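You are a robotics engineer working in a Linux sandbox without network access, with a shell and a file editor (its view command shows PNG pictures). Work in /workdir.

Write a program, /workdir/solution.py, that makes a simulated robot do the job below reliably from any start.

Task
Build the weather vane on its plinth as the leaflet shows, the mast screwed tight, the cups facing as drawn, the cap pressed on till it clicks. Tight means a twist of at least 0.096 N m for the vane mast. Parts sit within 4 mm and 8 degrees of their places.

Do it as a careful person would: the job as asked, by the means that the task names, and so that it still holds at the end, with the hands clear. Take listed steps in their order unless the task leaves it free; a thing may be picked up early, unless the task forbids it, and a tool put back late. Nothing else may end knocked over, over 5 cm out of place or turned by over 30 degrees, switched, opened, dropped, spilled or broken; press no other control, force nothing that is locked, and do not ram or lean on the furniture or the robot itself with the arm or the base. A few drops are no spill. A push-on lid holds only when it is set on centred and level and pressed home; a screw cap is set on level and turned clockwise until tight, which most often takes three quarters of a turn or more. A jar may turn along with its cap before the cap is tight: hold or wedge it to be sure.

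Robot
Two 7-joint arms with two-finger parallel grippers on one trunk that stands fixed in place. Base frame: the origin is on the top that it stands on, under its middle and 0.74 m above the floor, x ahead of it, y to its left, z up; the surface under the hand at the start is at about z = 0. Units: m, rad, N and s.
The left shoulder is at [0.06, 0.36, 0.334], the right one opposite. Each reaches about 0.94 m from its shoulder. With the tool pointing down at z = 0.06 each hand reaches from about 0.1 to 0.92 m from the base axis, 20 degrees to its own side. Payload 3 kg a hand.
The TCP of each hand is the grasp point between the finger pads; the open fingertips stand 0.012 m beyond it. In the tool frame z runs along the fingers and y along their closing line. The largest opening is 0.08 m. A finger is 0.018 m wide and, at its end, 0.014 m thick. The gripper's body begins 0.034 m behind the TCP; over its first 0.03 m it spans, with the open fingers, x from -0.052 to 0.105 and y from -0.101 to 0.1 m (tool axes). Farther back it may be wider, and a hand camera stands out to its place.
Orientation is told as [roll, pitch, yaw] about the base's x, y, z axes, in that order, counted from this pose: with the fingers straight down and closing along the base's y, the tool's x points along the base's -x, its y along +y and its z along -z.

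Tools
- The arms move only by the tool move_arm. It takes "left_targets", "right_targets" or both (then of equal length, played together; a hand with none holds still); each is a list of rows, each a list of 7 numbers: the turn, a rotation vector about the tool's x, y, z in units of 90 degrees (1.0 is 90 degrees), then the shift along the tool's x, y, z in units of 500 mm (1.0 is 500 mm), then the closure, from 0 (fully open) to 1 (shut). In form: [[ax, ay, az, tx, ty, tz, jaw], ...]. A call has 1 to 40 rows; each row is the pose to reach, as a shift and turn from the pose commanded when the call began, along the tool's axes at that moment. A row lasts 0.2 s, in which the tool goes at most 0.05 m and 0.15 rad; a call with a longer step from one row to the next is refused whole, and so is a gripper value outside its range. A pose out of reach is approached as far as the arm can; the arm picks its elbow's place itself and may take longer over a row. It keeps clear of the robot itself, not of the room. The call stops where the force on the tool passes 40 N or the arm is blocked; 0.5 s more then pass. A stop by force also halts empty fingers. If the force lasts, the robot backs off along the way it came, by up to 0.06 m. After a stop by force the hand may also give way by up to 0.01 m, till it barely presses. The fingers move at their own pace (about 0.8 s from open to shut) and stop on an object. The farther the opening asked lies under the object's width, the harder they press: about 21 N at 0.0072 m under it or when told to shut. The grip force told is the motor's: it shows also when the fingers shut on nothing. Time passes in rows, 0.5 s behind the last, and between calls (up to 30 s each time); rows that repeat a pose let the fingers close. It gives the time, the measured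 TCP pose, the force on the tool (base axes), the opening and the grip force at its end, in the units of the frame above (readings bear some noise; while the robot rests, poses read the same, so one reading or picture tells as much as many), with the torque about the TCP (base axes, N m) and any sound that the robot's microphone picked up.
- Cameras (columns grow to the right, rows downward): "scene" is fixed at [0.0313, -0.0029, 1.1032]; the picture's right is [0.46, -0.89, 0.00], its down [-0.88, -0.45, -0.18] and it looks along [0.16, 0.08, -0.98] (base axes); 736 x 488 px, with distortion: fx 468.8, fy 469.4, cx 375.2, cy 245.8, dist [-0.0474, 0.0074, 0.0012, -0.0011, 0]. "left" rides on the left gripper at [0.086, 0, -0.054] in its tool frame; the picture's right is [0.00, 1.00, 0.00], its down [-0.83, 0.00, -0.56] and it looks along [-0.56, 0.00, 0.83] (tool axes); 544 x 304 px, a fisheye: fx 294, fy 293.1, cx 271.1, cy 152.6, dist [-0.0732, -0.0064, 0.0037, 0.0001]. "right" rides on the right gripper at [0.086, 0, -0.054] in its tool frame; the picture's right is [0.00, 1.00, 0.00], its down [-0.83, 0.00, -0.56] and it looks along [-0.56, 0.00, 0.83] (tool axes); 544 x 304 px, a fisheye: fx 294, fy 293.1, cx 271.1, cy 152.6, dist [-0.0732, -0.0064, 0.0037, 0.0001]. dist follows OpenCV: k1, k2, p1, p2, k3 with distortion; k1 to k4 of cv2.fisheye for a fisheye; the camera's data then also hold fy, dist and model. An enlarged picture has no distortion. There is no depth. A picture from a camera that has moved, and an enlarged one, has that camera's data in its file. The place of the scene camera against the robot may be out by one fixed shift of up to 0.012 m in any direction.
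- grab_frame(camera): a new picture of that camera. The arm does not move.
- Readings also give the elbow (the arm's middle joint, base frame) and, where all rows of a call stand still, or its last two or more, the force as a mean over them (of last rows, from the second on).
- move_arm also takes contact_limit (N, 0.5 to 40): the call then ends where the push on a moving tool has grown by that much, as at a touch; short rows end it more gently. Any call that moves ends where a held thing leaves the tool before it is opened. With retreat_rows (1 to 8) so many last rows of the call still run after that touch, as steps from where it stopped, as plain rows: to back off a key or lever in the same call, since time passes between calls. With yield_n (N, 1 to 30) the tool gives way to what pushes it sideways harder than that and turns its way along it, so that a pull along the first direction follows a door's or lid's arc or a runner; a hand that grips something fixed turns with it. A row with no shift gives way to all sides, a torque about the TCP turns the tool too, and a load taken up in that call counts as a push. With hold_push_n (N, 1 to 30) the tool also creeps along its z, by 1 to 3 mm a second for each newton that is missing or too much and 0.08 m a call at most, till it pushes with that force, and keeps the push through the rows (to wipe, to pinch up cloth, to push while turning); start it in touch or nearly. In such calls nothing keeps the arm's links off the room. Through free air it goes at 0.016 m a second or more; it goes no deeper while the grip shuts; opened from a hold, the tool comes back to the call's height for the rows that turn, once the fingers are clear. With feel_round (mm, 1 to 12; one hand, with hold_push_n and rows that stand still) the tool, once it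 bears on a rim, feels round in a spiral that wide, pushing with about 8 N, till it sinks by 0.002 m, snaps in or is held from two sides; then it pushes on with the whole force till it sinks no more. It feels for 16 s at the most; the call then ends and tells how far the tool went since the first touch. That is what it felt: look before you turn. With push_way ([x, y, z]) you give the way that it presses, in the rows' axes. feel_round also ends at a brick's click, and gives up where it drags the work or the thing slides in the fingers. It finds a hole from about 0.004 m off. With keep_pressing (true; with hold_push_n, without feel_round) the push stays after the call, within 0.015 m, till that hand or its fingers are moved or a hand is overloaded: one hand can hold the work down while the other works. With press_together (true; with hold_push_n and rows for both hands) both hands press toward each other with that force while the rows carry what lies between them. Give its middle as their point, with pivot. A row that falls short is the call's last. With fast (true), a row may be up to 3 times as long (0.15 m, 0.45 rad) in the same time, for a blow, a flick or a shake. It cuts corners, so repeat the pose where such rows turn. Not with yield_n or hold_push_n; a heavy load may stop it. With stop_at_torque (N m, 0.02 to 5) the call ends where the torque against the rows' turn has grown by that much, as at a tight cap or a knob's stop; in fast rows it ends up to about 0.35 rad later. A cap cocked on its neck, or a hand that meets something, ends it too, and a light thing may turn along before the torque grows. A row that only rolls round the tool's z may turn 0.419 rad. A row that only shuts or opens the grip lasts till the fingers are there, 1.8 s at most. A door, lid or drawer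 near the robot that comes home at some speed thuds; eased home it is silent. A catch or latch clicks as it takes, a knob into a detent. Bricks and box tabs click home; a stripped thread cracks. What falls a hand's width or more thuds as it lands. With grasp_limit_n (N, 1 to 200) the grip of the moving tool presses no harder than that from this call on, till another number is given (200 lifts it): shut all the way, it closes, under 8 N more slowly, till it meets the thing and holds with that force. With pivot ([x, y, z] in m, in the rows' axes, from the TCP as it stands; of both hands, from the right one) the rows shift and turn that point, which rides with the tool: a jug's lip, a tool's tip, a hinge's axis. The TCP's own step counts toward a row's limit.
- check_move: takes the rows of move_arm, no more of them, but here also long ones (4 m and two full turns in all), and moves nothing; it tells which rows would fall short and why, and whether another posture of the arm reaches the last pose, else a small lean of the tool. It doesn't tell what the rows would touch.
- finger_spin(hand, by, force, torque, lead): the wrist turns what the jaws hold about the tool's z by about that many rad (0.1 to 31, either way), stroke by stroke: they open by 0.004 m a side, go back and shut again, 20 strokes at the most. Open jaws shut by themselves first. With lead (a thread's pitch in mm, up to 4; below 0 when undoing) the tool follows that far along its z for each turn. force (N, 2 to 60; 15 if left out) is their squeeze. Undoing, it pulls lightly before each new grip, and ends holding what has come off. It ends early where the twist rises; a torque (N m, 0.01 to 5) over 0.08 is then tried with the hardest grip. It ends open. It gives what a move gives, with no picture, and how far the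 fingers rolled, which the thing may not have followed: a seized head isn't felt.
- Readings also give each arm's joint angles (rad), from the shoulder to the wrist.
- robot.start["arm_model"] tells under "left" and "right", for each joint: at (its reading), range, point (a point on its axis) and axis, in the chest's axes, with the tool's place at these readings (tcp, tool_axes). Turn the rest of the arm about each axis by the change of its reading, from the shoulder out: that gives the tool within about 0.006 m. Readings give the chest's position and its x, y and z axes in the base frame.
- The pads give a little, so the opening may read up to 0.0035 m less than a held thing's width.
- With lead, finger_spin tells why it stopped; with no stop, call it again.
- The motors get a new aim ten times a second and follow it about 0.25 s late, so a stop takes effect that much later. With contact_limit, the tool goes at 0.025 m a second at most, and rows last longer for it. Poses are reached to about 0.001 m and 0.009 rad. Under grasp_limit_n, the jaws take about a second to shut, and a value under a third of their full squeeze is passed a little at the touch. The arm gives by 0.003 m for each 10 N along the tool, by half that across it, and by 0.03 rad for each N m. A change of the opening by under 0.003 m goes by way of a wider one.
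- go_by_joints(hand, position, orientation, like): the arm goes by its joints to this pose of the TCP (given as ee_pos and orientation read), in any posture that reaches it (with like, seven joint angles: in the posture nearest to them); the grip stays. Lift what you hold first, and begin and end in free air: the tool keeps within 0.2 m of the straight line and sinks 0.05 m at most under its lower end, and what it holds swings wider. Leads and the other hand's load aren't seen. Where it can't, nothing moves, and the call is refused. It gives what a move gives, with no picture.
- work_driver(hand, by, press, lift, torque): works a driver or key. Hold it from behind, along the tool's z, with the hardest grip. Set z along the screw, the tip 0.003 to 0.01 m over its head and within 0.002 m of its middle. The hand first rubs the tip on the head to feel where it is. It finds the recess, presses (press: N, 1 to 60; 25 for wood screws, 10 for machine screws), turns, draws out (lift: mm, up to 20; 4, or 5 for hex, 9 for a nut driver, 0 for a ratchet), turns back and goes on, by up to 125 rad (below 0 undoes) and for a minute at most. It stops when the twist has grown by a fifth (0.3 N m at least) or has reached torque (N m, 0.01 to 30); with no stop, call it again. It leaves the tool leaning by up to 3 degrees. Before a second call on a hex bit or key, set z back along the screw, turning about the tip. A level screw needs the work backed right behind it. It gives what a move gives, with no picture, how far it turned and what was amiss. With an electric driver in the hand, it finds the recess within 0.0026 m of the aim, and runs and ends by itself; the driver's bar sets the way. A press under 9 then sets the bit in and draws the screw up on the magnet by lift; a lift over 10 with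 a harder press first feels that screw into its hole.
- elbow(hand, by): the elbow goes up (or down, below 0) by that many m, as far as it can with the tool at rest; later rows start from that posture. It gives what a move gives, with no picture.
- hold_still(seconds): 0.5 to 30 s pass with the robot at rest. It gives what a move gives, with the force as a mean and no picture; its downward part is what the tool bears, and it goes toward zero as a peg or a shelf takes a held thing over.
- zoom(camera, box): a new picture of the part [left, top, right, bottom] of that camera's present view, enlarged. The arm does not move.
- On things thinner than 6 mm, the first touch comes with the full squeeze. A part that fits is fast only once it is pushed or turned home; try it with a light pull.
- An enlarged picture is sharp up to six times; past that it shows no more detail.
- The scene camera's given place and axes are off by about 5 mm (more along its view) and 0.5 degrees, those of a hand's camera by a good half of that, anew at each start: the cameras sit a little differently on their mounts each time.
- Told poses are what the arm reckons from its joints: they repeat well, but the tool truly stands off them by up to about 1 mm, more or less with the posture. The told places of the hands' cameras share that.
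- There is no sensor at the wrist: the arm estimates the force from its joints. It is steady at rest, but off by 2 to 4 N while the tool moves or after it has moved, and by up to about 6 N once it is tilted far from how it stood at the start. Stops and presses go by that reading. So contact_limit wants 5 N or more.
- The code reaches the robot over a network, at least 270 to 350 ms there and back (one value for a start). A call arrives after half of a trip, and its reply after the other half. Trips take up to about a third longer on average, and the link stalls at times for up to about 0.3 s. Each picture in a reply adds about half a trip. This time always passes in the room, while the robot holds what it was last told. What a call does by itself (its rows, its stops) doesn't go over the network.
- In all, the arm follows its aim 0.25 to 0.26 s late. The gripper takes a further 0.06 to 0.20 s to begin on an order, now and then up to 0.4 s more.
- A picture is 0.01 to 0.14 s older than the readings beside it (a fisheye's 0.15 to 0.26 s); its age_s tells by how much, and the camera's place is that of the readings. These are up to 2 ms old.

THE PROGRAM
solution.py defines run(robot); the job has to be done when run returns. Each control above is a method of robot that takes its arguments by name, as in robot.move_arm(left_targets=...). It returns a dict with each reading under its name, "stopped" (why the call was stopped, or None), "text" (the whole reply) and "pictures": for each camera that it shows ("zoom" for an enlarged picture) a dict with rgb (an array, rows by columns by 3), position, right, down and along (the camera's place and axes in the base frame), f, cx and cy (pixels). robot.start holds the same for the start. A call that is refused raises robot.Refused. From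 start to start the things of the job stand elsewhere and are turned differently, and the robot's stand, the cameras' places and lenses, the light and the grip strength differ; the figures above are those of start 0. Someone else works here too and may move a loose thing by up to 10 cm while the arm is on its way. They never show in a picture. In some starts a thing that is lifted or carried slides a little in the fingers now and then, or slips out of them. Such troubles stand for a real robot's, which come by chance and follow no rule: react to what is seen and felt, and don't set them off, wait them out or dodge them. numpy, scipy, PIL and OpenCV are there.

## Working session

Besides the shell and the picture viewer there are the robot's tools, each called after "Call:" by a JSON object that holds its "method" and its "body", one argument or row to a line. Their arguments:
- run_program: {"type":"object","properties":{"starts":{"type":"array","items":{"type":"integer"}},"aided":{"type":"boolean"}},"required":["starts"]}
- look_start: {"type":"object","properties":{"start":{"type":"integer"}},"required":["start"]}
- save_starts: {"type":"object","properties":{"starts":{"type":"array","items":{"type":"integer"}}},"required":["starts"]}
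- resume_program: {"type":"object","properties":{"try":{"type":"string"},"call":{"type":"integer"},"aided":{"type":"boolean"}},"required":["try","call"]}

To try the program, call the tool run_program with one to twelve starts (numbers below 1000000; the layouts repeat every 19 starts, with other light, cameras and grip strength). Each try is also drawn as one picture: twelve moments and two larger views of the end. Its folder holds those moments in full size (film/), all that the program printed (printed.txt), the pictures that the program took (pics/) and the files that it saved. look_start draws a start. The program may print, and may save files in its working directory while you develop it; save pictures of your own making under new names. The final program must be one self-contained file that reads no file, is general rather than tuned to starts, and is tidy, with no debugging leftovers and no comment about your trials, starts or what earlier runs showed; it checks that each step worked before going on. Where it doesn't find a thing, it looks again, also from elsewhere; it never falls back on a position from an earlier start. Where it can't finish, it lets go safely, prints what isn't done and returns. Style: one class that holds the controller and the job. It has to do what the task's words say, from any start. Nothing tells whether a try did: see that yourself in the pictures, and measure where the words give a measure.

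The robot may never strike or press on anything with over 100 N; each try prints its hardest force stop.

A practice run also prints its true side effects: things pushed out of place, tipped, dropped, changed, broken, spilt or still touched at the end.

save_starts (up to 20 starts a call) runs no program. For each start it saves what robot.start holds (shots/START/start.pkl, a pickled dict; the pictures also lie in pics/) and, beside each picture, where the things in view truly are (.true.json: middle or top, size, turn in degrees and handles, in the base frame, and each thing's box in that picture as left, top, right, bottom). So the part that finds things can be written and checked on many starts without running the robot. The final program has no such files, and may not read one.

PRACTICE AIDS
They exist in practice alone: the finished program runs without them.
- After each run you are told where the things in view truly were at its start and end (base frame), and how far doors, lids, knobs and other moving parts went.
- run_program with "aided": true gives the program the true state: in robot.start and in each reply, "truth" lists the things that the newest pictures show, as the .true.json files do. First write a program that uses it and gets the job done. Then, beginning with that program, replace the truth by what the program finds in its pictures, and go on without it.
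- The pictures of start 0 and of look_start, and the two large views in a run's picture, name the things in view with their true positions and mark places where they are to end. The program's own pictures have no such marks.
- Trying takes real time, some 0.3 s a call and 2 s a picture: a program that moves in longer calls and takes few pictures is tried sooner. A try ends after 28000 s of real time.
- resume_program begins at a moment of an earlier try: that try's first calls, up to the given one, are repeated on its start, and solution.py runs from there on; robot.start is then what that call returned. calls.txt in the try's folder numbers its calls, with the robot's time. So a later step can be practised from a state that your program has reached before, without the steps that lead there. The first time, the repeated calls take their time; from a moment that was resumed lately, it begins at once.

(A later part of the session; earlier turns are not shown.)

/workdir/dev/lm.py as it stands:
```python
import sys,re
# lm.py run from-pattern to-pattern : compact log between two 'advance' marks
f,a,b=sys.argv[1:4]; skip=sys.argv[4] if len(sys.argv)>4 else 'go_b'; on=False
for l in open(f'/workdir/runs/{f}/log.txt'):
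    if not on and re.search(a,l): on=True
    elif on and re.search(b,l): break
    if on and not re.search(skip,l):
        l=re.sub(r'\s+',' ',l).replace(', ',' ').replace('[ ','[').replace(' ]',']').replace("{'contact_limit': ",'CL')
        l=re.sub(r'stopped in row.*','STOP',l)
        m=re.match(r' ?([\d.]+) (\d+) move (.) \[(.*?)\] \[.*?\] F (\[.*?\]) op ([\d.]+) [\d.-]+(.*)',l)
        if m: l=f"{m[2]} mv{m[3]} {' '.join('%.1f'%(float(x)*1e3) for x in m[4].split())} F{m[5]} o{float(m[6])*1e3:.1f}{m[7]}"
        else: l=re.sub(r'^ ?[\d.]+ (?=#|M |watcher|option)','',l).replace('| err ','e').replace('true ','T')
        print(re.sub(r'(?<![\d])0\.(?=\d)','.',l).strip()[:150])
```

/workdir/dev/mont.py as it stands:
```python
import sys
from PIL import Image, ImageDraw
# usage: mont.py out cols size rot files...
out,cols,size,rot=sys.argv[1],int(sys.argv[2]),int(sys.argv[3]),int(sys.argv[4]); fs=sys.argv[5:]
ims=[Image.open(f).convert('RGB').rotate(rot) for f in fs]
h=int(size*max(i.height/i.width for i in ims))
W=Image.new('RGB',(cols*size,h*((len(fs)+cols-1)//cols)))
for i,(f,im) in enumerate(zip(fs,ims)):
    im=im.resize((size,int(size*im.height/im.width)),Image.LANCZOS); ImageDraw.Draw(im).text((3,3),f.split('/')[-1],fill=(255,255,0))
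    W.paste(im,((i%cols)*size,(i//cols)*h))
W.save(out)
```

View /workdir/runs/015_start3/film.png

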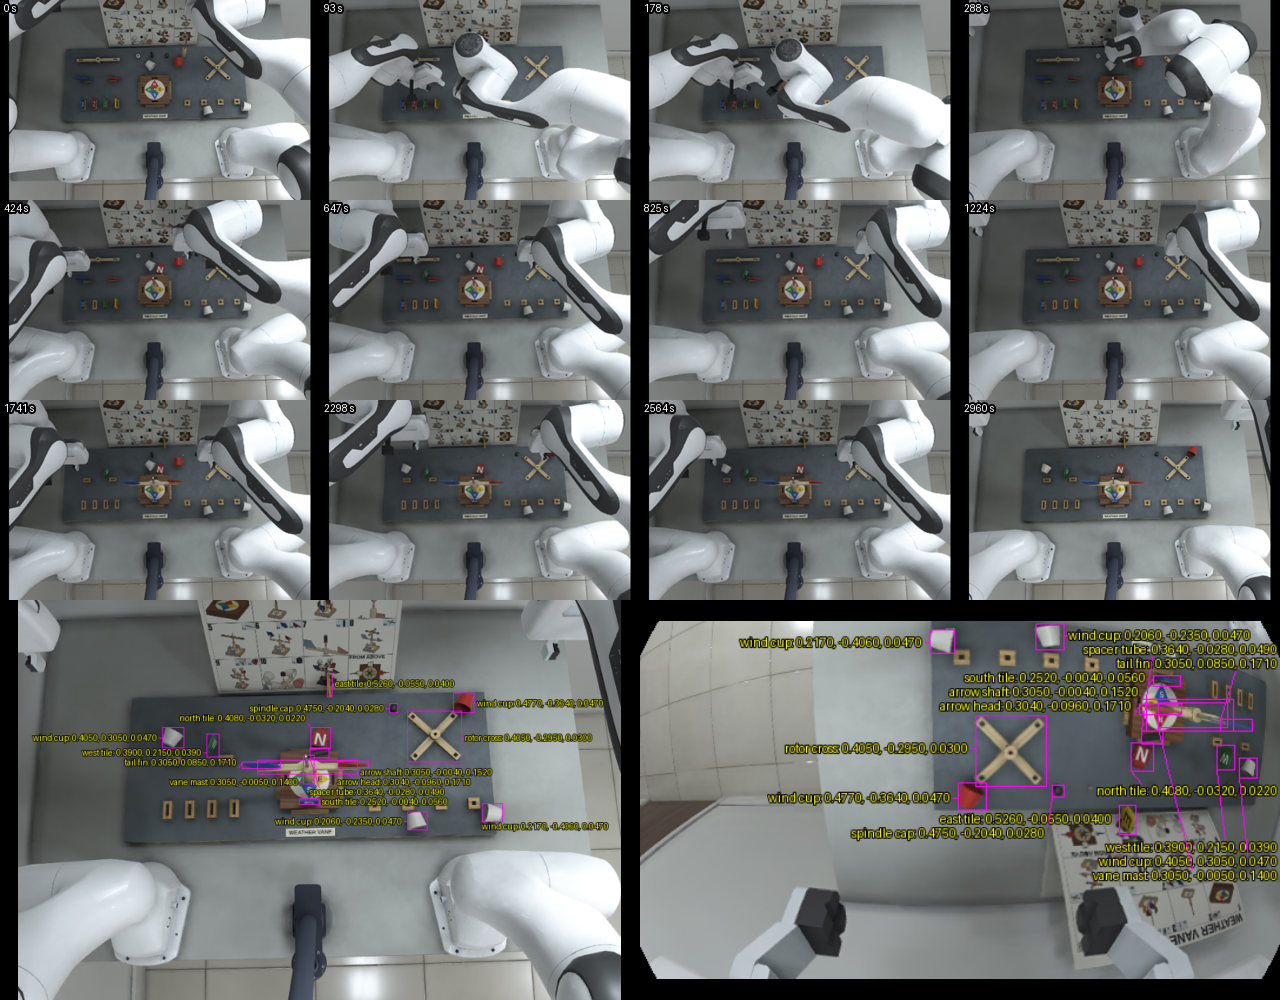

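```bash
cd /workdir && python3 dev/lm.py 015_start3 "advance tile" "advance bead" "go_b|   S (wood|black|blue fin|red h|white|brown|red c)|watcher|M plinth|== adv" | head -150
```

```text
option black cap right to None w18 tilt10 cost.5 drop0 at [472. -64. 35.]
73 mvr 450.0 -161.9 232.8 F[.3 -.6 -.4] o36.1
#012 M cap rest m.93W [471.3 -64.5 26.2] y.5 t1.9 d2.3/2 e[1.3 .5 -1.8] Ty-90 t0
77 mvr 471.8 -64.6 33.4 F[1.3 -1.0 .3] o36.1
78 mvr 471.7 -64.7 33.4 F[.8 -1.2 -.9] o17.2
79 mvr 471.8 -64.9 83.4 F[.5 .2 -.4] o17.2
#013 M cap held m.83 [471.5 -64.9 77.6] y.6 t.4 d1.4/1 e[1.5 .1 -.4] Ty-90 t0
option black cap right to board w17 tilt12 cost.5 drop0 at [476. -204. 34.]
#014 M cap held m.93 [475.1 -203. 73.5] y57.7 t.3 d.8/0 e[1.1 0. .5] Ty-93 t0
83 mvr 476.5 -204.2 45.1 F[.3 -.1 -.9] o17.2
84 mvr 476.8 -203.9 33.1 F[.3 .3 2.5] o17.2 CL8}
85 mvr 476.8 -204.1 33.0 F[-1.2 -.3 4.4] o29.3
86 mvr 488.9 -204.9 90.9 F[.9 -.5 -.4] o29.3
#015 M cap rest m.90W [476.3 -203.9 26.3] y57.3 t1.8 d1.8/2 e[1.3 .1 -1.7] Ty-93 t0
option red tile left to None w6 tilt50 cost.4 drop0 at [256. 266. 59.]
88 mvl 359.8 380.0 520.0 F[1.9 -.2 2.2] o24.0
#016 M tile rest m.87 [245.6 265.2 43.8] y.1 t.2 d.9/0 e[.6 .2 -.2] Ty0 t0
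91 mvl 257.1 265.6 59.5 F[2.0 2.5 3.3] o24.0
92 mvl 256.8 265.6 59.2 F[1.5 2.4 2.5] o5.5
93 mvl 257.2 265.8 108.8 F[.7 2.3 2.0] o5.5
#017 M tile held m.99 [246. 265.7 94.] y.3 t.1 d.6/0 e[1. .7 1.] Ty0 t0
## INJECT drop red tile [382. -36. 154.]
100 mvl 378.5 -44.5 182.0 F[1.4 -.3 -.3] o17.6 heard: thud
101 mvl 378.5 -44.5 182.0 F[1.5 -.3 -.8] o.0
329.8 !! TROUBLE the tile slipped out of the fingers
102 mvl 378.5 -44.5 181.9 F[2.0 -.7 -.9] o79.9
104 mvr 360.0 -380.2 520.1 F[1.6 -.8 -.6] o79.6
#018 survey 18 free 1139
389.5 S red tile [408.8 -32.4 21.5] y76.6 t90.0 e[.8 -.4 -.5] Ty-103 t90
389.5 S green tile [244.5 215.6 42.7] y-.1 t.3 e[-.5 .6 -1.3] Ty0 t0
389.5 S blue tile [244.5 316.2 42.3] y.2 t.1 e[-.5 1.2 -1.7] Ty0 t0
389.5 S yellow tile [244.6 165. 43.5] y.2 t.2 e[-.4 0. -.5] Ty0 t0
option green tile left to None w6 tilt40 cost.3 drop0 at [255. 216. 58.]
128 mvl 290.6 275.6 365.2 F[-.6 -.3 .8] o23.5 cpu 31.8
#019 M tile rest m.92 [245.3 215.2 43.] y.0 t.3 d.9/0 e[.3 .2 -1.] Ty0 t0
131 mvl 256.2 215.4 58.9 F[1.6 -.1 2.4] o23.5
132 mvl 256.2 215.5 59.0 F[1.3 1.4 1.9] o5.5
133 mvl 256.0 215.8 108.5 F[1.4 1.3 1.7] o5.5
#020 M tile held m.87 [245.2 215.8 93.9] y.1 t.5 d1.4/0 e[.2 -.2 .9] Ty0 t0
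## INJECT drop green tile [385. 144. 130.]
136 mvl 393.1 143.1 158.4 F[1.0 .5 2.3] o17.6 heard: thud
137 mvl 393.1 143.1 158.4 F[.8 -.1 2.3] o.0
438.1 !! TROUBLE the tile slipped out of the fingers
138 mvl 393.1 143.1 158.4 F[.1 .0 2.9] o79.4
#021 survey 12 free 1118
461.2 S red tile [408.8 -31.8 22.6] y76.8 t90.0 e[.8 .2 .6] Ty-103 t90
461.2 S green tile [435.7 148. 41.1] y4.0 t.1 e[-3.3 1. 2.1] Ty39 t90
461.2 S blue tile [244.7 315.6 42.4] y.3 t.1 e[-.3 .6 -1.6] Ty0 t0
461.2 S yellow tile [245.2 164.4 43.4] y.2 t.3 e[.2 -.6 -.6] Ty0 t0
option green tile left to None w6 tilt40 cost1.3 drop0 at [425. 147. 57.]
155 mvl 349.1 231.9 365.3 F[1.0 -.7 .4] o24.0 cpu 61.3
#022 M tile rest m.74 [435.4 145.6 40.9] y2.1 t.1 d2.4/2 e[-3.6 -1.4 1.9] Ty39 t90
158 mvl 424.6 145.4 56.4 F[-.1 -3.3 .4] o24.0
159 mvl 424.6 145.5 56.5 F[-.4 -3.9 .7] o5.5
160 mvl 424.4 145.2 106.6 F[-.3 -3.7 .1] o5.5
#023 M tile held m.79W [437.9 146. 87.3] y2.2 t4.2 d4.7/4 e[-1.1 -0. -1.7] Ty91 t90
option green tile left to plinth w6 tilt44 cost.5 drop0 at [321. 49. 74.]
#024 M tile held m.52W [307.8 49.1 86.8] y179.9 t3.5 d5.5/4 off [-.1 -1. 30.8] e[2.8 .1 -7.2] Ty178 t86
167 mvl 318.0 48.0 97.1 F[.8 .1 3.5] o5.5
#025 M tile held m.45W [306.1 48.4 72.7] y179.4 t.1 d.0/0 off [.1 -.2 16.7] e[3.1 .4 -7.3] Ty-164 t89
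521.2 !! TROUBLE the tile is not to be seen at its seat
170 mvl 317.8 48.2 114.3 F[.6 .9 1.1] o5.5
#026 M tile held m.83W [303.9 48.2 92.6] y179.6 t3.6 d3.4/4 e[.9 .2 -4.4] Ty-167 t89
option green tile left to plinth w6 tilt37 cost1.7 drop0 at [294. 48. 78.]
#027 M tile held m.48W [306.2 48.4 91.8] y179.4 t.1 d.0/0 off [-.9 -.6 35.4] e[-.8 .4 -4.2] Ty-174 t93
537.5 !! TROUBLE the tile is not to be seen at its seat
179 mvl 293.8 48.8 118.4 F[1.1 -3.4 .0] o5.5
#028 M tile held m.82W [310.2 48.5 99.3] y179.1 t12.0 d5.2/12 e[3.2 .5 -.7] Ty-174 t93
option green tile left to board w6 tilt25 cost1.3 drop0 at [297. 245. 64.]
547.4 !! TROUBLE the tile slipped out of the fingers
183 mvl 296.7 244.7 110.0 F[1.8 -1.7 1.9] o80.1
#029 survey 12 free 1116
573.3 S red tile [408.6 -31.7 23.2] y77.0 t92.1 e[.6 .3 1.2] Ty-103 t90
573.3 S green tile [379.5 219.4 37.1] y161.3 t1.8 e[3.5 .4 -1.9] Ty162 t90
573.3 S blue tile [244.4 315.7 42.4] y.2 t.2 e[-.6 .7 -1.6] Ty0 t0
573.3 S yellow tile [245.1 164.6 43.7] y.2 t.3 e[.1 -.4 -.3] Ty0 t0
option green tile left to None w40 tilt28 cost2.2 drop0 at [380. 220. 52.]
200 mvl 401.5 308.2 364.5 F[-.1 .7 1.1] o58.1 cpu 47.5
#030 M tile rest m.67 [381.1 225. 36.4] y161.6 t1.8 d5.8/0 e[5.1 6. -2.6] Ty162 t90
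203 mvl 381.4 225.6 51.6 F[.5 .6 2.7] o58.1
204 mvl 381.4 225.7 51.7 F[.2 .4 3.0] o46.2
617.2 !! TROUBLE the fingers missed the tile
205 mvl 381.4 225.7 51.7 F[.1 1.1 3.2] o58.3
206 mvl 381.2 226.0 105.0 F[.8 -1.5 2.9] o58.3
207 mvl 381.3 226.0 104.9 F[1.5 -.9 2.2] o80.1
#031 survey 12 free 1122
649.4 S red tile [408.9 -31.6 22.5] y76.7 t90.0 e[.9 .4 .5] Ty-103 t90
649.4 S green tile [381.7 219.1 37.9] y163.3 t7.4 e[3.7 1.1 -1.1] Ty162 t90
649.4 S blue tile [244.5 316.1 42.4] y.2 t.2 e[-.5 1.1 -1.6] Ty0 t0
649.4 S yellow tile [245.9 165.2 44.2] y.2 t.3 e[.9 .2 .2] Ty0 t0
option green tile left to None w40 tilt43 cost2.6 drop0 at [381. 220. 52.]
224 mvl 332.4 223.1 365.1 F[1.2 -1.0 2.8] o58.1 cpu 73.4
#032 M tile rest m.74W [381.7 218.1 37.7] y161.8 t.8 d1.0/7 e[3.7 .1 -1.3] Ty162 t90
227 mvl 382.3 220.5 51.5 F[-.3 -1.0 4.1] o58.1
228 mvl 382.5 220.0 51.9 F[1.2 -.2 2.3] o46.2
691.0 !! TROUBLE the fingers missed the tile
229 mvl 382.5 220.0 51.8 F[1.1 -.6 1.5] o58.3
230 mvl 382.2 219.8 97.1 F[-.1 -.5 3.3] o58.3
231 mvl 382.2 219.7 96.9 F[.2 -.5 3.8] o80.1
#033 survey 12 free 1113
717.3 S red tile [409. -32.2 22.2] y76.7 t91.1 e[1. -.2 .2] Ty-103 t90
717.3 S green tile [383.5 218.1 37.] y161.8 t5.6 e[1.5 .1 -2.] Ty162 t90
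717.3 S blue tile [244.6 315.7 42.4] y.2 t.2 e[-.4 .7 -1.6] Ty0 t0
717.3 S yellow tile [245.3 164.6 43.8] y.3 t.3 e[.3 -.4 -.2] Ty0 t0
option green tile left to None w40 tilt19 cost2.9 drop0 at [385. 218. 52.]
248 mvl 293.3 304.7 364.8 F[1.3 -.6 2.0] o58.1 cpu 41.3
#034 M tile rest m.71W [386.4 223.1 38.6] y160.6 t8.2 d6.0/8 e[4.4 5.1 -.4] Ty162 t90
251 mvl 386.0 222.2 54.4 F[.6 -1.3 3.1] o58.1
252 mvl 386.0 222.2 54.4 F[.5 -1.8 4.0] o46.2
760.7 !! TROUBLE the fingers missed the tile
253 mvl 386.0 222.2 54.4 F[.2 -1.8 3.6] o58.3
254 mvl 386.0 222.3 108.0 F[-1.2 -.1 .2] o58.3
255 mvl 386.2 222.3 108.3 F[-.1 .3 .5] o80.1
#035 survey 12 free 1130
790.7 S red tile [408.5 -31.2 22.7] y77.3 t90.0 e[.5 .8 .7] Ty-103 t90
790.7 S green tile [386. 217.2 38.1] y160.4 t2.0 e[2. .2 -.9] Ty162 t90
790.7 S blue tile [244.7 316. 42.4] y.2 t.2 e[-.3 1. -1.6] Ty0 t0
790.7 S yellow tile [246.2 165.1 44.3] y.4 t.3 e[1.2 .1 .3] Ty0 t0
option green tile left to None w40 tilt48 cost5.4 drop0 at [387. 219. 53.]
272 mvl 416.9 233.8 364.7 F[1.0 .4 2.0] o58.1 cpu 71.8
#036 M tile rest m.69 [387. 217.4 37.5] y161.5 t1.5 d1.2/1 e[3. .4 -1.5] Ty162 t90
275 mvl 387.9 219.2 51.7 F[1.2 .9 4.0] o58.1
276 mvl 388.0 219.4 51.8 F[1.0 .6 4.0] o46.2
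832.2 !! TROUBLE the fingers missed the tile
277 mvl 388.0 219.4 51.8 F[.7 .6 3.9] o58.3
278 mvl 387.3 219.6 92.2 F[.6 -.3 1.3] o58.3
279 mvl 387.6 219.7 92.5 F[.6 -.3 3.1] o80.1
#037 survey 12 free 1119
859.7 S red tile [409.1 -31.7 22.5] y75.1 t89.9 e[1.1 .3 .5] Ty-103 t90
859.7 S green tile [383.8 217.3 37.8] y160.4 t1.3 e[-3.2 1.3 -1.2] Ty162 t90
859.7 S blue tile [244.9 316.3 42.5] y.2 t.2 e[-.1 1.3 -1.5] Ty0 t0
859.7 S yellow tile [245.1 165. 42.9] y.2 t.3 e[.1 0. -1.1] Ty0 t0
option green tile left to None w40 tilt39 cost6.1 drop0 at [385. 219. 53.]
296 mvl 332.1 209.3 365.3 F[.7 1.7 1.3] o58.1 cpu 66.3
#038 M tile rest m.66W [392.2 226.6 37.2] y162.2 t.1 d12.6/2 e[5.2 10.6 -1.8] Ty162 t90
299 mvl 392.6 228.4 51.8 F[-.7 -.2 3.2] o58.1
300 mvl 392.8 228.3 51.9 F[.5 -.4 3.4] o45.8
904.0 !! TROUBLE the fingers missed the tile
301 mvl 392.8 228.3 51.9 F[.5 -.6 3.1] o57.9
302 mvl 392.1 228.6 99.7 F[-.8 .7 2.3] o57.9
303 mvl 392.0 228.6 99.4 F[-.9 .3 2.8] o79.9
#039 survey 18 free 1144
979.0 S red tile [408.7 -31.4 22.8] y76.9 t89.9 e[.7 .6 .8] Ty-103 t90
979.0 S green tile [391.4 215.9 36.2] y163.2 t7.3 e[3.4 .9 -2.8] Ty162 t90
979.0 S blue tile [244.6 316.2 42.5] y.2 t.3 e[-.4 1.2 -1.5] Ty0 t0
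979.0 S yellow tile [242.6 164.9 42.5] y179.6 t.1 e[-2.4 -.1 -1.5] Ty0 t0
option green tile left to None w40 tilt13 cost6.3 drop0 at [391. 215. 52.]
328 mvl 415.7 185.0 365.0 F[.5 1.0 3.3] o57.9 cpu 30.0
#040 M tile rest m.68 [392.5 217.3 36.9] y160.3 t7.4 d1.8/3 e[4.5 2.3 -2.1] Ty162 t90
331 mvl 392.7 216.0 52.2 F[-1.0 -.5 3.4] o57.9
```

```bash
cd /workdir && for r in runs/01[0-5]_start*; do [ -f $r/log.txt ] && grep -n "slipped" $r/log.txt | grep TROUBLE | while IFS=: read n rest; do if ! sed -n "$((n-4)),${n}p" $r/log.txt | grep -q INJECT; then echo "--- $r"; sed -n "$((n-4)),${n}p" $r/log.txt | cut -c1-210 | sed 's/  */ /g'; fi; done; done
```

```text
--- runs/012_start3
 819.6 #089 M cross rest m0.71W [ 405.4 -294.7 31.2] y44.9 t0.2 d1.8 | err [0.4 0.3 1.2] true y-45 t0
 822.6 414 move r [0.4063, -0.2943, 0.0439] [0.0, 0.348, -0.005] F [-0.2, -0.2, 1.1] op 0.0422 0.1 
 824.1 415 move r [0.4064, -0.2944, 0.044] [0.0, 0.346, -0.005] F [-0.1, 0.1, 1.2] op 0.0227 28.6 
 826.1 416 move r [0.4062, -0.2953, 0.0946] [0.0, 0.346, -0.005] F [0.4, -0.7, -0.5] op 0.0 21.6 
 826.1 !! TROUBLE the cross slipped out of the fingers
--- runs/013_start1
 765.3 #064 M fin held m0.86 [359.8 213.2 91.9] y-90.0 t0.7 d1.1/1 | err [-0.2 -0.8 -2.1] true y-90 t0
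 765.3 option blue fin left to shaft w3 tilt9 cost0.1 drop0 at [307. -21. 185.]
 768.6 299 go_b r [0.3598, -0.3803, 0.5206] [0.0, 0.248, 0.0] F [0.7, 0.8, -2.8] op 0.0343 0.0 dq 0.00 
 771.1 300 go_b l [0.3451, 0.0318, 0.2641] [0.009, 0.217, -1.466] F [1.9, -0.4, -0.7] op 0.0 26.2 dq 0.02 stopped (left hand): the held thing left the tool; the commanded pose is now the measured one
 771.1 !! TROUBLE the fin slipped out of the fingers
--- runs/015_start3
 540.8 #028 M tile held m0.82W [310.2 48.5 99.3] y179.1 t12.0 d5.2/12 | err [ 3.2 0.5 -0.7] true y-174 t93
 540.8 option green tile left to board w6 tilt25 cost1.3 drop0 at [297. 245. 64.]
 544.2 181 go_b l [0.2658, 0.0937, 0.1549] [0.028, 0.634, 3.11] F [-0.9, -3.5, 1.0] op 0.0055 27.8 dq 0.02 
 547.4 182 go_b l [0.2966, 0.245, 0.11] [0.011, 0.428, -0.054] F [1.4, -1.8, 1.1] op 0.0 21.8 dq 0.01 
 547.4 !! TROUBLE the tile slipped out of the fingers
```

```bash
cd /workdir && python3 dev/lm.py 015_start3 "advance bead" "STEP FAILED" "go_b|   S (wood|black|blue|white|brown|red c|red t|green|yellow)|watcher|M plinth|M mast|== adv| move " | sed -n '/advance\|head/,$p' | head -70; python3 dev/lm.py 015_start3 " 103[0-9]\.[0-9] " "advance bead" "go_b|   S (wood|black|blue|red h|white|brown|red c|red t|green)|watcher|M plinth|== adv" | grep -A40 "option yellow" | head -50
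```

```text
option red head right to None w4 tilt1 cost.8 drop0 at [360. 189. 47.]
#083 M head rest m1.00 [359.9 173.4 42.2] y-89.6 t.8 d1.9/0 e[-.1 .4 1.2] Ty-90 t0
#084 M head held m1.00 [359.9 173. 92.] y-89.8 t.7 d.4/0 e[-.1 -0. 1.] Ty-90 t1
## INJECT drop red head [306. -80. 204.]
1716.8 !! TROUBLE the head slipped out of the fingers
M shaft turn m.72 [305.2 -4.6 153.1] y-90.7 t2.6 e[.2 .4 .1] Ty89 t3
#085 survey 18 free 1241
1778.7 S red head [306.7 -91.5 183.7] y-90.9 t3.3 e[-.3 -.5 -.3] Ty-91 t3
option red head right to None w4 tilt3 cost.1 drop0 at [307. -76. 190.]
#086 M head rest m1.00 [306.4 -90.8 185.] y-90.7 t3.3 d1.5/0 e[-.6 .2 1.] Ty-91 t3
#087 M head held m1.00 [306.3 -90.7 235.4] y-91.0 t2.8 d.6/1 e[.3 .3 1.4] Ty-91 t3
option red head right to shaft w4 tilt1 cost.5 drop0 at [304. -81. 181.]
#088 M head held m.85 [304.1 -95.5 208.5] y-90.4 t.4 d.4/0 off [1.2 -.1 34.4] e[.1 .5 .5] Ty-91 t0
M shaft sway m.95 [305.1 -4.2 152.8] y-90.7 t3.0 d.5/0 e[.1 .8 -.2] Ty89 t3
#089 M head held m.86 [304.5 -96.3 190.5] y-90.4 t.2 d.4/0 off [.5 .3 16.2] e[.5 -.3 .5] Ty-91 t0
M shaft sway m.91 [305.2 -4.4 153.6] y-90.6 t2.7 d.8/1 e[.2 .6 .6] Ty89 t3
#090 M head held m.95 [304.1 -96.6 181.2] y-90.2 t.2 d.5/0 off [.1 -0. 6.6] e[.1 -.6 1.2] Ty-91 t0
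M shaft sway m.89 [304.7 -4.7 153.8] y-90.4 t2.8 d.6/0 e[-.3 .3 .8] Ty89 t3
#091 M head held m.99 [304.3 -96.3 169.] y-90.3 t.1 d.3/0 off [.2 -.3 .3] e[.3 -.3 1.] Ty-91 t0
M shaft sway m.85 [304.9 -4.2 153.5] y-90.2 t1.4 d.6/4 e[-.1 .8 1.5] Ty90 t1
#092 M head seat m.96 [304.4 -95.9 171.4] y-90.5 t.9 d.4/1 off [-.2 .1 -.1] e[.4 .1 1.4] Ty-91 t1
M shaft sway m.86 [304.7 -4.3 153.5] y-90.1 t.7 d.3/2 e[-.3 -.3 1.5] Ty90 t1
option black spacer right to None w14 tilt9 cost.1 drop0 at [471. 5. 58.]
#093 M spacer rest m.77W [470.1 5.5 40.9] y-21.1 t.2 d1.9/2 e[.1 .5 .9] Ty-90 t0
#094 M spacer held m.88 [470.5 5.5 91.1] y-21.1 t.5 d.2/0 e[.5 .5 1.1] Ty-90 t0
## INJECT drop black spacer [358. -3. 239.]
1872.2 !! TROUBLE the spacer slipped out of the fingers
M shaft turn m.71 [305.4 -4.2 153.7] y-90.3 t.6 e[.4 -.2 1.7] Ty90 t1
#095 survey 24 free 1243
option white cup left to None w36 tilt20 cost.6 drop0 at [422. 18. 58.]
#096 M cup rest m.98 [418. 14.2 49.] y-132.2 t.0 d1.0/1 e[1. .2 2.] Ty-132 t0
#097 M cup held m.87 [418.1 14.2 98.7] y-132.1 t.5 d.4/0 e[1.1 .2 2.7] Ty-132 t0
option white cup left to board w33 tilt21 cost.4 drop0 at [399. 310. 56.]
#098 M cup held m.84 [404.2 305.9 91.5] y-25.5 t.2 d.1/0 e[-.8 .9 2.5] Ty-26 t0
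#099 M cup rest m.96 [404.9 305.6 48.4] y-25.1 t.1 d2.0/0 e[-.1 .6 1.4] Ty-25 t0
option red cup right to None w36 tilt0 cost.5 drop0 at [421. -115. 58.]
#100 M cup rest m.93 [426.8 -114.8 48.7] y-1.1 t.3 d.9/0 e[.8 .2 1.7] Ty-1 t0
#101 M cup held m.84 [426.2 -114.9 99.] y-1.6 t.5 d.4/1 e[.2 .1 2.] Ty-1 t0
option red cup right to board w35 tilt1 cost.4 drop0 at [482. -367. 56.]
#102 M cup held m.86 [476.4 -364. 90.9] y154.8 t.3 d.5/1 e[.4 -0. 1.9] Ty-205 t0
#103 M cup rest m.88 [476.7 -363.8 48.3] y154.1 t.4 d2.0/0 e[-.3 .2 1.3] Ty-206 t0
2048.5 !! TROUBLE no part of it can be reached
M shaft turn m.75 [305.5 -4.3 153.] y-90.3 t.7 e[.5 -.3 1.] Ty90 t1
#104 survey 24 free 1258
2148.5 !! TROUBLE no part of it can be reached
M shaft turn m.81 [305.1 -4.4 153.] y-90.1 t.4 e[.1 -.4 1.] Ty90 t1
#105 survey 18 free 1272
2228.1 !! TROUBLE no part of it can be reached
M shaft turn m.82 [305.1 -4.1 153.1] y-90.3 t.6 e[.1 -.1 1.1] Ty90 t1
#106 survey 18 free 1263
2299.9 !! TROUBLE no part of it can be reached
M shaft turn m.82 [305.5 -4.1 153.3] y-90.2 t.7 e[.5 -.1 1.3] Ty90 t1
#107 survey 24 free 1275
2400.8 !! TROUBLE no part of it can be reached
M shaft turn m.82 [305.1 -4.3 152.6] y-90.4 t.7 e[.1 -.3 .6] Ty90 t1
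#108 survey 24 free 1265
2515.8 !! TROUBLE no part of it can be reached
M shaft turn m.83 [305.4 -3.8 153.5] y-90.1 t.5 e[.4 .2 1.5] Ty90 t1
#109 survey 18 free 1260
2592.2 !! TROUBLE no part of it can be reached
M shaft turn m.82 [305.1 -4.1 153.] y-90.3 t.7 e[.1 -.1 1.] Ty90 t1
#110 survey 24 free 1273
2693.5 !! TROUBLE no part of it can be reached
M shaft turn m.80 [305.4 -4.7 152.6] y-90.1 t.8 e[.4 -.7 .6] Ty90 t1
#111 survey 24 free 1281
2807.8 !! TROUBLE no part of it can be reached
M shaft turn m.81 [305.5 -4.3 153.6] y-90.3 t.7 e[.5 -.3 1.6] Ty90 t1
#112 survey 24 free 1287
2921.6 !! TROUBLE no part of it can be reached
```

```bash
cd /workdir && python3 dev/lm.py 015_start9 "== advance" "TROUBLE the cup" "go_b|   S (wood|black|blue|red h|brown|red t|green|yellow)|watcher|M plinth|== adv" | head -30;  python3 dev/lm.py 015_start9 "TROUBLE the cup" "advance bead" "go_b|   S (wood|black|blue f|red h|brown)|watcher|M plinth|== adv| move .*op 0.0[1-9]|M tile held m(0.[89]|1)|M mast" | head -120
```

```text
3.9 cal left True [2.2 1.3 -.7] [-0. -.14 -.09]
3.9 cal right True [1.7 -2.3 -7.1] [.09 .07 .08]
#001 survey 6 free 1113
3.9 S white bead [470.7 20. 27.9] y-.0 t.0 e[.7 -0. 1.9] Ty-90 t0
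3.9 S white cup [349.9 -183.2 49.] y-87.8 t.1 e[.9 -.2 2.] Ty-87 t0
3.9 S white cup [209.2 -447.8 47.9] y-44.8 t.0 e[1.2 .2 .9] Ty-45 t0
3.9 S white cup [208.5 -44.5 49.2] y-7.9 t.1 e[1.5 -.5 2.2] Ty-7 t0
3.9 S red cup [245.5 -350.2 48.] y-179.5 t.1 e[.5 -.2 -0.] Ty-180 t0
option white cup right to None w36 tilt15 cost.9 drop0 at [202. -44. 59.]
13 mvr 309.9 -240.0 364.6 F[-1.8 -2.3 -1.9] o54.1 cpu 73.7
#002 M cup rest m.39W [208.5 -44.5 49.2] y-7.9 t.1 d.0/0
43.8 !! TROUBLE the cup is not where it was
#003 survey 6 free 1106
51.3 S red tile [245.4 213.8 44.8] y-179.7 t.2 e[.4 -1.2 .8] Ty0 t0
51.3 S green tile [245.4 164.1 45.6] y.1 t.1 e[.4 -.9 1.6] Ty0 t0
51.3 S blue tile [245.3 264. 44.4] y.3 t.1 e[.3 -1. .4] Ty0 t0
51.3 S yellow tile [245.5 113.9 45.8] y.2 t.2 e[.5 -1.1 1.8] Ty0 t0
51.3 S white bead [470.4 19.6 27.9] y-.1 t.0 e[.4 -.4 1.9] Ty-90 t0
51.3 S white cup [348.9 -183.6 49.3] y-88.0 t.1 e[-.1 -.6 2.3] Ty-88 t0
51.3 S white cup [208. -447.8 48.4] y-45.8 t.2 e[-0. .2 1.4] Ty-45 t0
51.3 S white cup [221. 10.9 35.5] y-63.8 t69.0 e[0. -1.1 2.5] Ty-38 t69
51.3 S red cup [244.5 -349.9 48.4] y-179.8 t.2 e[-.5 .1 .4] Ty-180 t0
option white cup right to None w33 tilt12 cost1.5 drop0 at [214. 12. 54.]
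#004 M cup rest m.79 [220.5 12.1 35.] y-63.1 t69.0 d1.5/1 e[-.5 .1 2.] Ty-38 t69
#005 M cup held m.72 [219.9 11.8 84.1] y-62.9 t67.9 d.7/1 e[-1.1 -.2 .1] Ty-36 t69
option white cup right to board w32 tilt12 cost1.1 drop0 at [479. -432. 54.]
#006 M cup held m.76 [475.5 -424.9 79.6] y57.7 t69.3 d.3/0 e[.5 .1 .6] Ty86 t70
#007 M cup rest m.69 [475.8 -424.8 35.] y58.3 t68.9 d.5/1 e[-.2 .2 2.] Ty84 t69
option black cap right to None w18 tilt10 cost1.5 drop0 at [470. -115. 37.]
#008 M cap rest m.95 [470.8 -115. 28.2] y1.0 t.5 d1.6/1 e[.8 -0. .2] Ty-90 t0
#009 M cap held m.86W [471.2 -115.2 78.8] y1.6 t1.9 d.5/2 e[1.2 -.2 -.2] Ty-90 t0
option black cap right to board w17 tilt8 cost1.1 drop0 at [476. -266. 36.]
#010 M cap held m.78 [475.4 -265.6 72.1] y-155.1 t.7 d1.7/1 e[.4 .4 .1] Ty-10 t2
#011 M cap rest m.92 [475.7 -265.1 27.4] y-155.0 t.4 d1.8/0 e[-.3 .9 -.6] Ty-10 t0
option wood mast left to None w6 tilt0 cost.6 drop0 at [471. -190. 196.]
65 mvl 470.9 -189.9 195.7 F[-1.6 1.3 2.0] o5.1
66 mvl 470.7 -189.8 245.5 F[-.3 .6 -.9] o5.1
option wood mast left to plinth w5 tilt0 cost.1 drop0 at [305. -55. 221.]
73 mvl 305.1 -55.1 237.2 F[-1.2 -1.2 1.2] o5.1
76 mvl 304.8 -55.1 227.6 F[-.2 1.5 1.6] o5.1
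79 mvl 305.4 -55.2 224.5 F[2.0 1.6 5.1] o5.1 CL10}
option wood mast left to None w6 tilt0 cost.2 drop0 at [307. -56. 224.]
243.8 90 fing l [.3054 -.0553 .22] [.006 .002 2.091] F [-.3 -.8 1.3] op .0122 .1 {'by': np.float64(26.632741228718345) 'force': 40 'lead': 1.0} finger
289.4 91 fing l [.3051 -.0554 .2179] [.0 -.01 -1.859] F [-.3 .5 2.0] op .0122 .1 {'by': np.float64(8.306741228718344) 'force': 40 'lead': 1.0} fingers
option wood mast left to None w20 tilt60 cost1.6 drop0 at [306. -53. 117.]
option red tile left to None w6 tilt50 cost.6 drop0 at [257. 214. 60.]
#022 M tile rest m.98 [246.1 214.8 44.] y-179.7 t.3 d1.5/0 e[1.1 -.2 -0.] Ty0 t0
116 mvl 257.4 214.5 59.3 F[-.6 3.0 3.0] o5.4
117 mvl 257.4 215.0 109.3 F[.3 1.7 .6] o5.4
option red tile left to plinth w5 tilt50 cost.6 drop0 at [359. -66. 71.]
125 mvl 358.2 -66.7 87.0 F[2.1 3.8 2.4] o5.4
128 mvl 357.6 -66.7 77.8 F[1.1 3.2 2.5] o5.4
131 mvl 357.8 -66.7 70.6 F[.4 3.4 9.1] o5.4 CL10}
#028 M tile seat m.90 [358.3 -55.7 55.5] y89.4 t.7 d.4/1 off [-.2 -.5 .2] e[.3 -.7 -.5] Ty-90 t0
option green tile left to None w6 tilt40 cost.4 drop0 at [256. 164. 61.]
#029 M tile rest m.97 [246.1 165. 43.9] y.1 t.1 d2.1/0 e[1.1 0. -.1] Ty0 t0
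144 mvl 256.7 165.3 59.3 F[.0 .9 2.3] o5.4
145 mvl 256.6 165.0 109.4 F[-.6 1.9 1.7] o5.4
option green tile left to plinth w5 tilt40 cost.8 drop0 at [316. -2. 71.]
152 mvl 316.9 -2.0 88.3 F[-.8 2.0 3.1] o5.4
155 mvl 317.2 -2.1 78.4 F[-.8 3.1 3.7] o5.4
158 mvl 317.1 -2.3 71.1 F[-3.6 5.0 8.8] o5.4 CL10}
#035 M tile seat m.95 [306.9 -3.1 55.4] y179.9 t2.3 d1.1/2 off [-.8 1.9 .2] e[1.9 -1.1 -.6] Ty0 t0
option blue tile left to None w6 tilt40 cost.4 drop0 at [256. 264. 60.]
#036 M tile rest m1.00 [246. 264.8 44.] y.3 t.1 d1.2/0 e[1. -.2 -0.] Ty0 t0
169 mvl 256.8 265.0 59.8 F[.2 2.1 3.5] o5.4
170 mvl 256.8 265.0 109.3 F[.2 2.0 1.3] o5.4
option blue tile left to plinth w5 tilt40 cost.7 drop0 at [253. -66. 71.]
#038 M tile held m.77 [253.2 -54.9 90.8] y-90.0 t.4 d.4/0 off [-.6 1. 35.7] e[.2 -.9 -.2] Ty-90 t0
179 mvl 252.2 -65.9 88.2 F[.7 2.4 2.6] o5.4
182 mvl 252.0 -66.2 78.2 F[.8 1.8 1.6] o5.4
185 mvl 251.7 -66.0 71.3 F[.7 4.0 8.4] o5.4 CL10}
#042 M tile seat m.88 [252. -55.1 55.2] y-90.1 t.7 d.4/1 off [.5 .3 .1] e[-0. -.1 -.8] Ty-90 t0
option yellow tile left to None w6 tilt40 cost.4 drop0 at [256. 114. 62.]
#043 M tile rest m1.00 [246.2 114.6 44.4] y.5 t.2 d1.7/0 e[1.2 -.4 .4] Ty0 t0
198 mvl 257.0 115.2 60.0 F[.5 3.5 3.3] o5.4
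199 mvl 256.9 115.1 110.0 F[-.4 1.3 .3] o5.4
## INJECT drop yellow tile [250. 58. 198.]
205 mvl 267.2 61.1 233.1 F[.3 1.8 1.8] o.0
507.1 !! TROUBLE the tile slipped out of the fingers
#045 survey 12 free 1156
531.6 S yellow tile [208.2 54.8 37.9] y11.0 t4.1 e[4.2 -1.2 -1.1] Ty-2 t90
531.6 S white bead [470.7 20.1 28.] y-.1 t.0 e[.7 .1 2.] Ty-90 t0
531.6 S white cup [348.7 -184. 49.5] y-87.6 t.1 e[-.3 -1. 2.5] Ty-88 t0
531.6 S white cup [208.6 -448.1 49.] y-45.6 t.3 e[.6 -.1 2.] Ty-45 t0
531.6 S white cup [472.4 -424.7 45.3] y52.4 t.1 e[-3.6 -.7 12.3] Ty84 t69
531.6 S red cup [244.9 -350.4 48.8] y-179.7 t.3 e[-.1 -.4 .8] Ty-180 t0
531.6 !! TROUBLE no part of it can be reached
#046 survey 12 free 1166
581.7 S yellow tile [207.8 54.8 37.6] y12.0 t4.7 e[3.8 -1.2 -1.4] Ty-2 t90
581.7 S white bead [471.8 19.4 26.2] y.1 t.0 e[1.8 -.6 .2] Ty-90 t0
581.7 S white cup [348.8 -184.6 48.9] y-87.6 t.2 e[-.2 -1.6 1.9] Ty-88 t0
581.7 S white cup [208.1 -448.6 49.5] y-45.7 t.3 e[.1 -.6 2.5] Ty-45 t0
581.7 S white cup [471.6 -425.5 45.4] y51.6 t.1 e[-4.4 -1.5 12.4] Ty84 t69
581.7 S red cup [244.6 -350.9 49.2] y-179.8 t.4 e[-.4 -.9 1.2] Ty-180 t0
option yellow tile right to None w6 tilt37 cost.8 drop0 at [217. 58. 54.]
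#047 M tile rest m.76W [208.7 56. 35.7] y9.2 t5.0 d2.4/3 e[4.7 0. -3.3] Ty-2 t90
245 mvr 218.4 58.1 53.0 F[2.3 -2.3 -1.5] o5.4
246 mvr 218.2 58.6 102.2 F[-1.3 -3.3 -1.6] o5.4
option yellow tile right to plinth w5 tilt42 cost1.1 drop0 at [327. -108. 69.]
#049 M tile held m.52W [306.3 -107.8 86.8] y-.1 t6.6 d4.5/7 off [-1.2 .7 31.] e[-3.7 .2 -6.2] Ty-6 t84
255 mvr 323.0 -108.1 93.1 F[1.6 -2.6 -1.3] o5.4 cpu 1.6
#050 M tile held m.64 [304.9 -108.2 73.] y-.5 t.0 d.1/0 off [.3 .2 17.1] e[-4.1 -.2 -6.] Ty152 t90
258 mvr 322.7 -107.9 83.6 F[-.1 -.4 -2.1] o5.4
#051 M tile held m.64 [304.8 -108.2 63.4] y.2 t.4 d.2/1 off [.1 -0. 7.3] e[-3.2 -.2 -6.6] Ty150 t90
261 mvr 322.9 -107.6 76.8 F[-.3 -1.4 5.3] o5.4 CL10}
#052 M tile held m.71 [304.8 -108. 56.4] y.4 t.2 d.3/0 off [0. -.1 .3] e[-3.2 0. -6.6] Ty96 t90
#053 M tile seat m.43W [304.9 -108.1 56.1] y-.2 t.0 d.0/0 off [0. 0. 0.] e[-3.1 -.1 -6.9] Ty0 t90
659.2 !! TROUBLE the tile does not sit right
#054 survey 12 free 1180
686.6 S white bead [471.2 19.3 27.3] y.3 t.0 e[1.2 -.7 1.3] Ty-90 t0
686.6 S white cup [348.6 -183.9 49.6] y-87.8 t.2 e[-.4 -.9 2.6] Ty-88 t0
686.6 S white cup [208.1 -447.5 49.7] y-45.7 t.3 e[.1 .5 2.7] Ty-45 t0
686.6 S white cup [470.8 -424.2 46.5] y51.6 t.1 e[-5.2 -.2 13.5] Ty84 t69
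686.6 S red cup [244.6 -350. 49.5] y-179.9 t.4 e[-.4 0. 1.5] Ty-180 t0
```

```bash
cd /workdir && python3 dev/lm.py 015_start9 "option blue fin" "STEP FAILED" "   S (wood|black|white|brown|red c|red t|green)|M plinth|M mast|M shaft sway" | tail -n +18 | head -60; ls runs/015_start9/state* | tail -22 | head -4; python3 dev/mont.py /tmp/m.jpg 2 600 0 runs/015_start9/v002.jpg runs/015_start9/film/*11*
```

```text
377 mvl 306.8 27.0 201.1 F[1.3 3.0 2.7] o3.4
#077 M fin held m.93 [306.9 34.1 188.6] y-90.1 t.1 d.1/0 off [-.1 .1 15.7] e[.9 .1 .6] Ty-90 t0
380 mvl 306.4 27.1 191.5 F[-1.0 1.6 2.8] o3.4
#078 M fin held m.97 [306.4 34.2 179.1] y-90.1 t.1 d.0/0 off [-.5 -.1 6.3] e[.4 .2 .1] Ty-90 t0
383 mvl 306.6 26.9 183.8 F[-.1 .9 2.5] o3.4 CL10}
#079 M fin held m.91 [306.7 34. 171.3] y-90.1 t.2 d.1/0 off [-.2 .1 1.] e[.7 0. .3] Ty-90 t0
386 mvl 306.6 26.8 183.8 F[.1 -.5 2.6] o15.6
387 mvl 306.2 16.1 242.4 F[.8 2.5 .6] o15.6
#080 M fin seat m1.00 [306.9 35. 168.4] y-90.2 t3.2 d.3/0 off [.1 .1 -0.] e[.9 0. .4] Ty-90 t3
883.8 == advance fin call 389 load [None None]
option red head right to None w4 tilt10 cost.6 drop0 at [360. 138. 50.]
888.0 390 go_b l [.36 .3803 .52] [-.002 .251 -.002] F [-.4 .1 1.2] op .0156 .1 dq .00
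391 mvr 519.9 -51.4 326.3 F[-.6 -1.4 -.1] o22.1
892.1 392 go_b r [.4925 .0787 .3094] [.166 -.07 2.025] F [1.8 -2.3 -2.0] op .0221 .2 dq .02
894.3 393 go_b r [.3605 .1495 .1093] [.007 .176 1.579] F [-2.5 -1.4 -1.9] op .0221 .1 dq .03
#081 M head rest m1.00 [360.1 123. 42.6] y-89.9 t.1 d.6/0 e[.1 0. 1.6] Ty-90 t0
395 mvr 360.4 138.2 49.4 F[-2.0 -2.5 -2.2] o22.1
396 mvr 360.4 138.3 49.6 F[-1.9 -2.1 -1.9] o3.4
397 mvr 360.1 138.6 99.4 F[-2.6 -3.8 -.6] o3.4
901.0 == advance fin call 397 load [None 'head']
#082 M head held m.94 [360.2 122.5 91.9] y-90.1 t.1 d1.0/0 e[.2 -.5 .9] Ty-90 t0
903.2 399 go_b r [.3809 .1185 .1567] [-.016 .164 1.585] F [-2.6 -2.8 -3.2] op .0034 37.7 dq .01
## INJECT drop red head [381. 115. 138.]
400 mvr 381.0 118.7 156.7 F[-2.4 -2.5 -3.1] o15.3 heard: thud
401 mvr 381.0 118.7 156.6 F[-2.5 -2.3 -3.0] o.0
905.7 !! TROUBLE the head slipped out of the fingers
905.7 == advance fin call 401 load [None None] unsure
402 mvl 359.9 380.3 519.9 F[-1.1 2.2 2.2] o79.6
907.3 REFUSED go_by_joints it found no way there; nothing moved
909.4 404 go_b l [.2781 .3187 .504] [-.04 .281 -.053] F [-.1 2.6 .4] op .0796 .1 dq .01
909.4 REFUSED go_by_joints it found no way there; nothing moved
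911.3 406 go_b l [.3064 .2446 .459] [.096 .306 .021] F [-.4 3.2 1.2] op .0796 .0 dq .02
911.3 REFUSED go_by_joints it found no way there; nothing moved
913.2 408 go_b l [.3226 .2677 .4591] [-.086 -.017 -.124] F [-.5 -.1 1.9] op .0796 .0 dq .01
913.2 REFUSED go_by_joints it found no way there; nothing moved
913.2 !! TROUBLE there is no free way for the arm
913.2 == advance fin call 409 load [None None] unsure
915.1 410 go_b l [.3102 .2639 .4982] [-.105 .095 -.363] F [-.2 .5 .9] op .0796 .0 dq .01
915.1 REFUSED go_by_joints it found no way there; nothing moved
917.0 412 go_b l [.3908 .215 .5442] [-.346 -.115 -.311] F [-3.1 1.1 2.6] op .0796 .0 dq .01
917.0 REFUSED go_by_joints it found no way there; nothing moved
919.1 414 go_b l [.3421 .2928 .5124] [-.276 .26 -.129] F [-.2 -.4 2.1] op .0796 .1 dq .01
919.1 REFUSED go_by_joints it found no way there; nothing moved
921.2 416 go_b l [.3659 .2063 .4935] [-.021 .344 -.085] F [-1.5 2.2 2.5] op .0796 .1 dq .00
921.2 REFUSED go_by_joints it found no way there; nothing moved
921.2 !! TROUBLE there is no free way for the arm
921.2 == advance fin call 417 load [None None] unsure
923.4 418 go_b l [.3458 .2274 .5284] [.223 .318 .323] F [-.8 1.7 1.4] op .0796 .2 dq .01
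923.4 REFUSED go_by_joints it found no way there; nothing moved
925.6 420 go_b l [.3315 .2408 .5154] [-.188 .117 .253] F [.1 -1.1 2.2] op .0796 .1 dq .01
925.6 REFUSED go_by_joints it found no way there; nothing moved
927.5 422 go_b l [.2723 .2299 .4319] [.002 .141 -.063] F [.4 1.6 3.8] op .0796 .1 dq .02
927.5 REFUSED go_by_joints it found no way there; nothing moved
930.3 424 go_b l [.2864 .299 .6201] [.101 .07 .084] F [-1.0 1.7 .6] op .0796 .0 dq .02
930.3 REFUSED go_by_joints it found no way there; nothing moved
930.3 !! TROUBLE there is no free way for the arm
930.3 == advance fin call 425 load [None None] unsure
932.3 426 go_b l [.2462 .3444 .689] [.057 .03 .08] F [.8 1.8 1.0] op .0796 .1 dq .02
932.3 REFUSED go_by_joints it found no way there; nothing moved
934.5 428 go_b l [.2275 .2532 .5823] [.077 .159 -.092] F [1.6 1.6 2.4] op .0796 .0 dq .03
runs/015_start9/state_0409_t913.2.pkl
runs/015_start9/state_0417_t921.2.pkl
runs/015_start9/state_0425_t930.3.pkl
runs/015_start9/state_0433_t938.7.pkl
```

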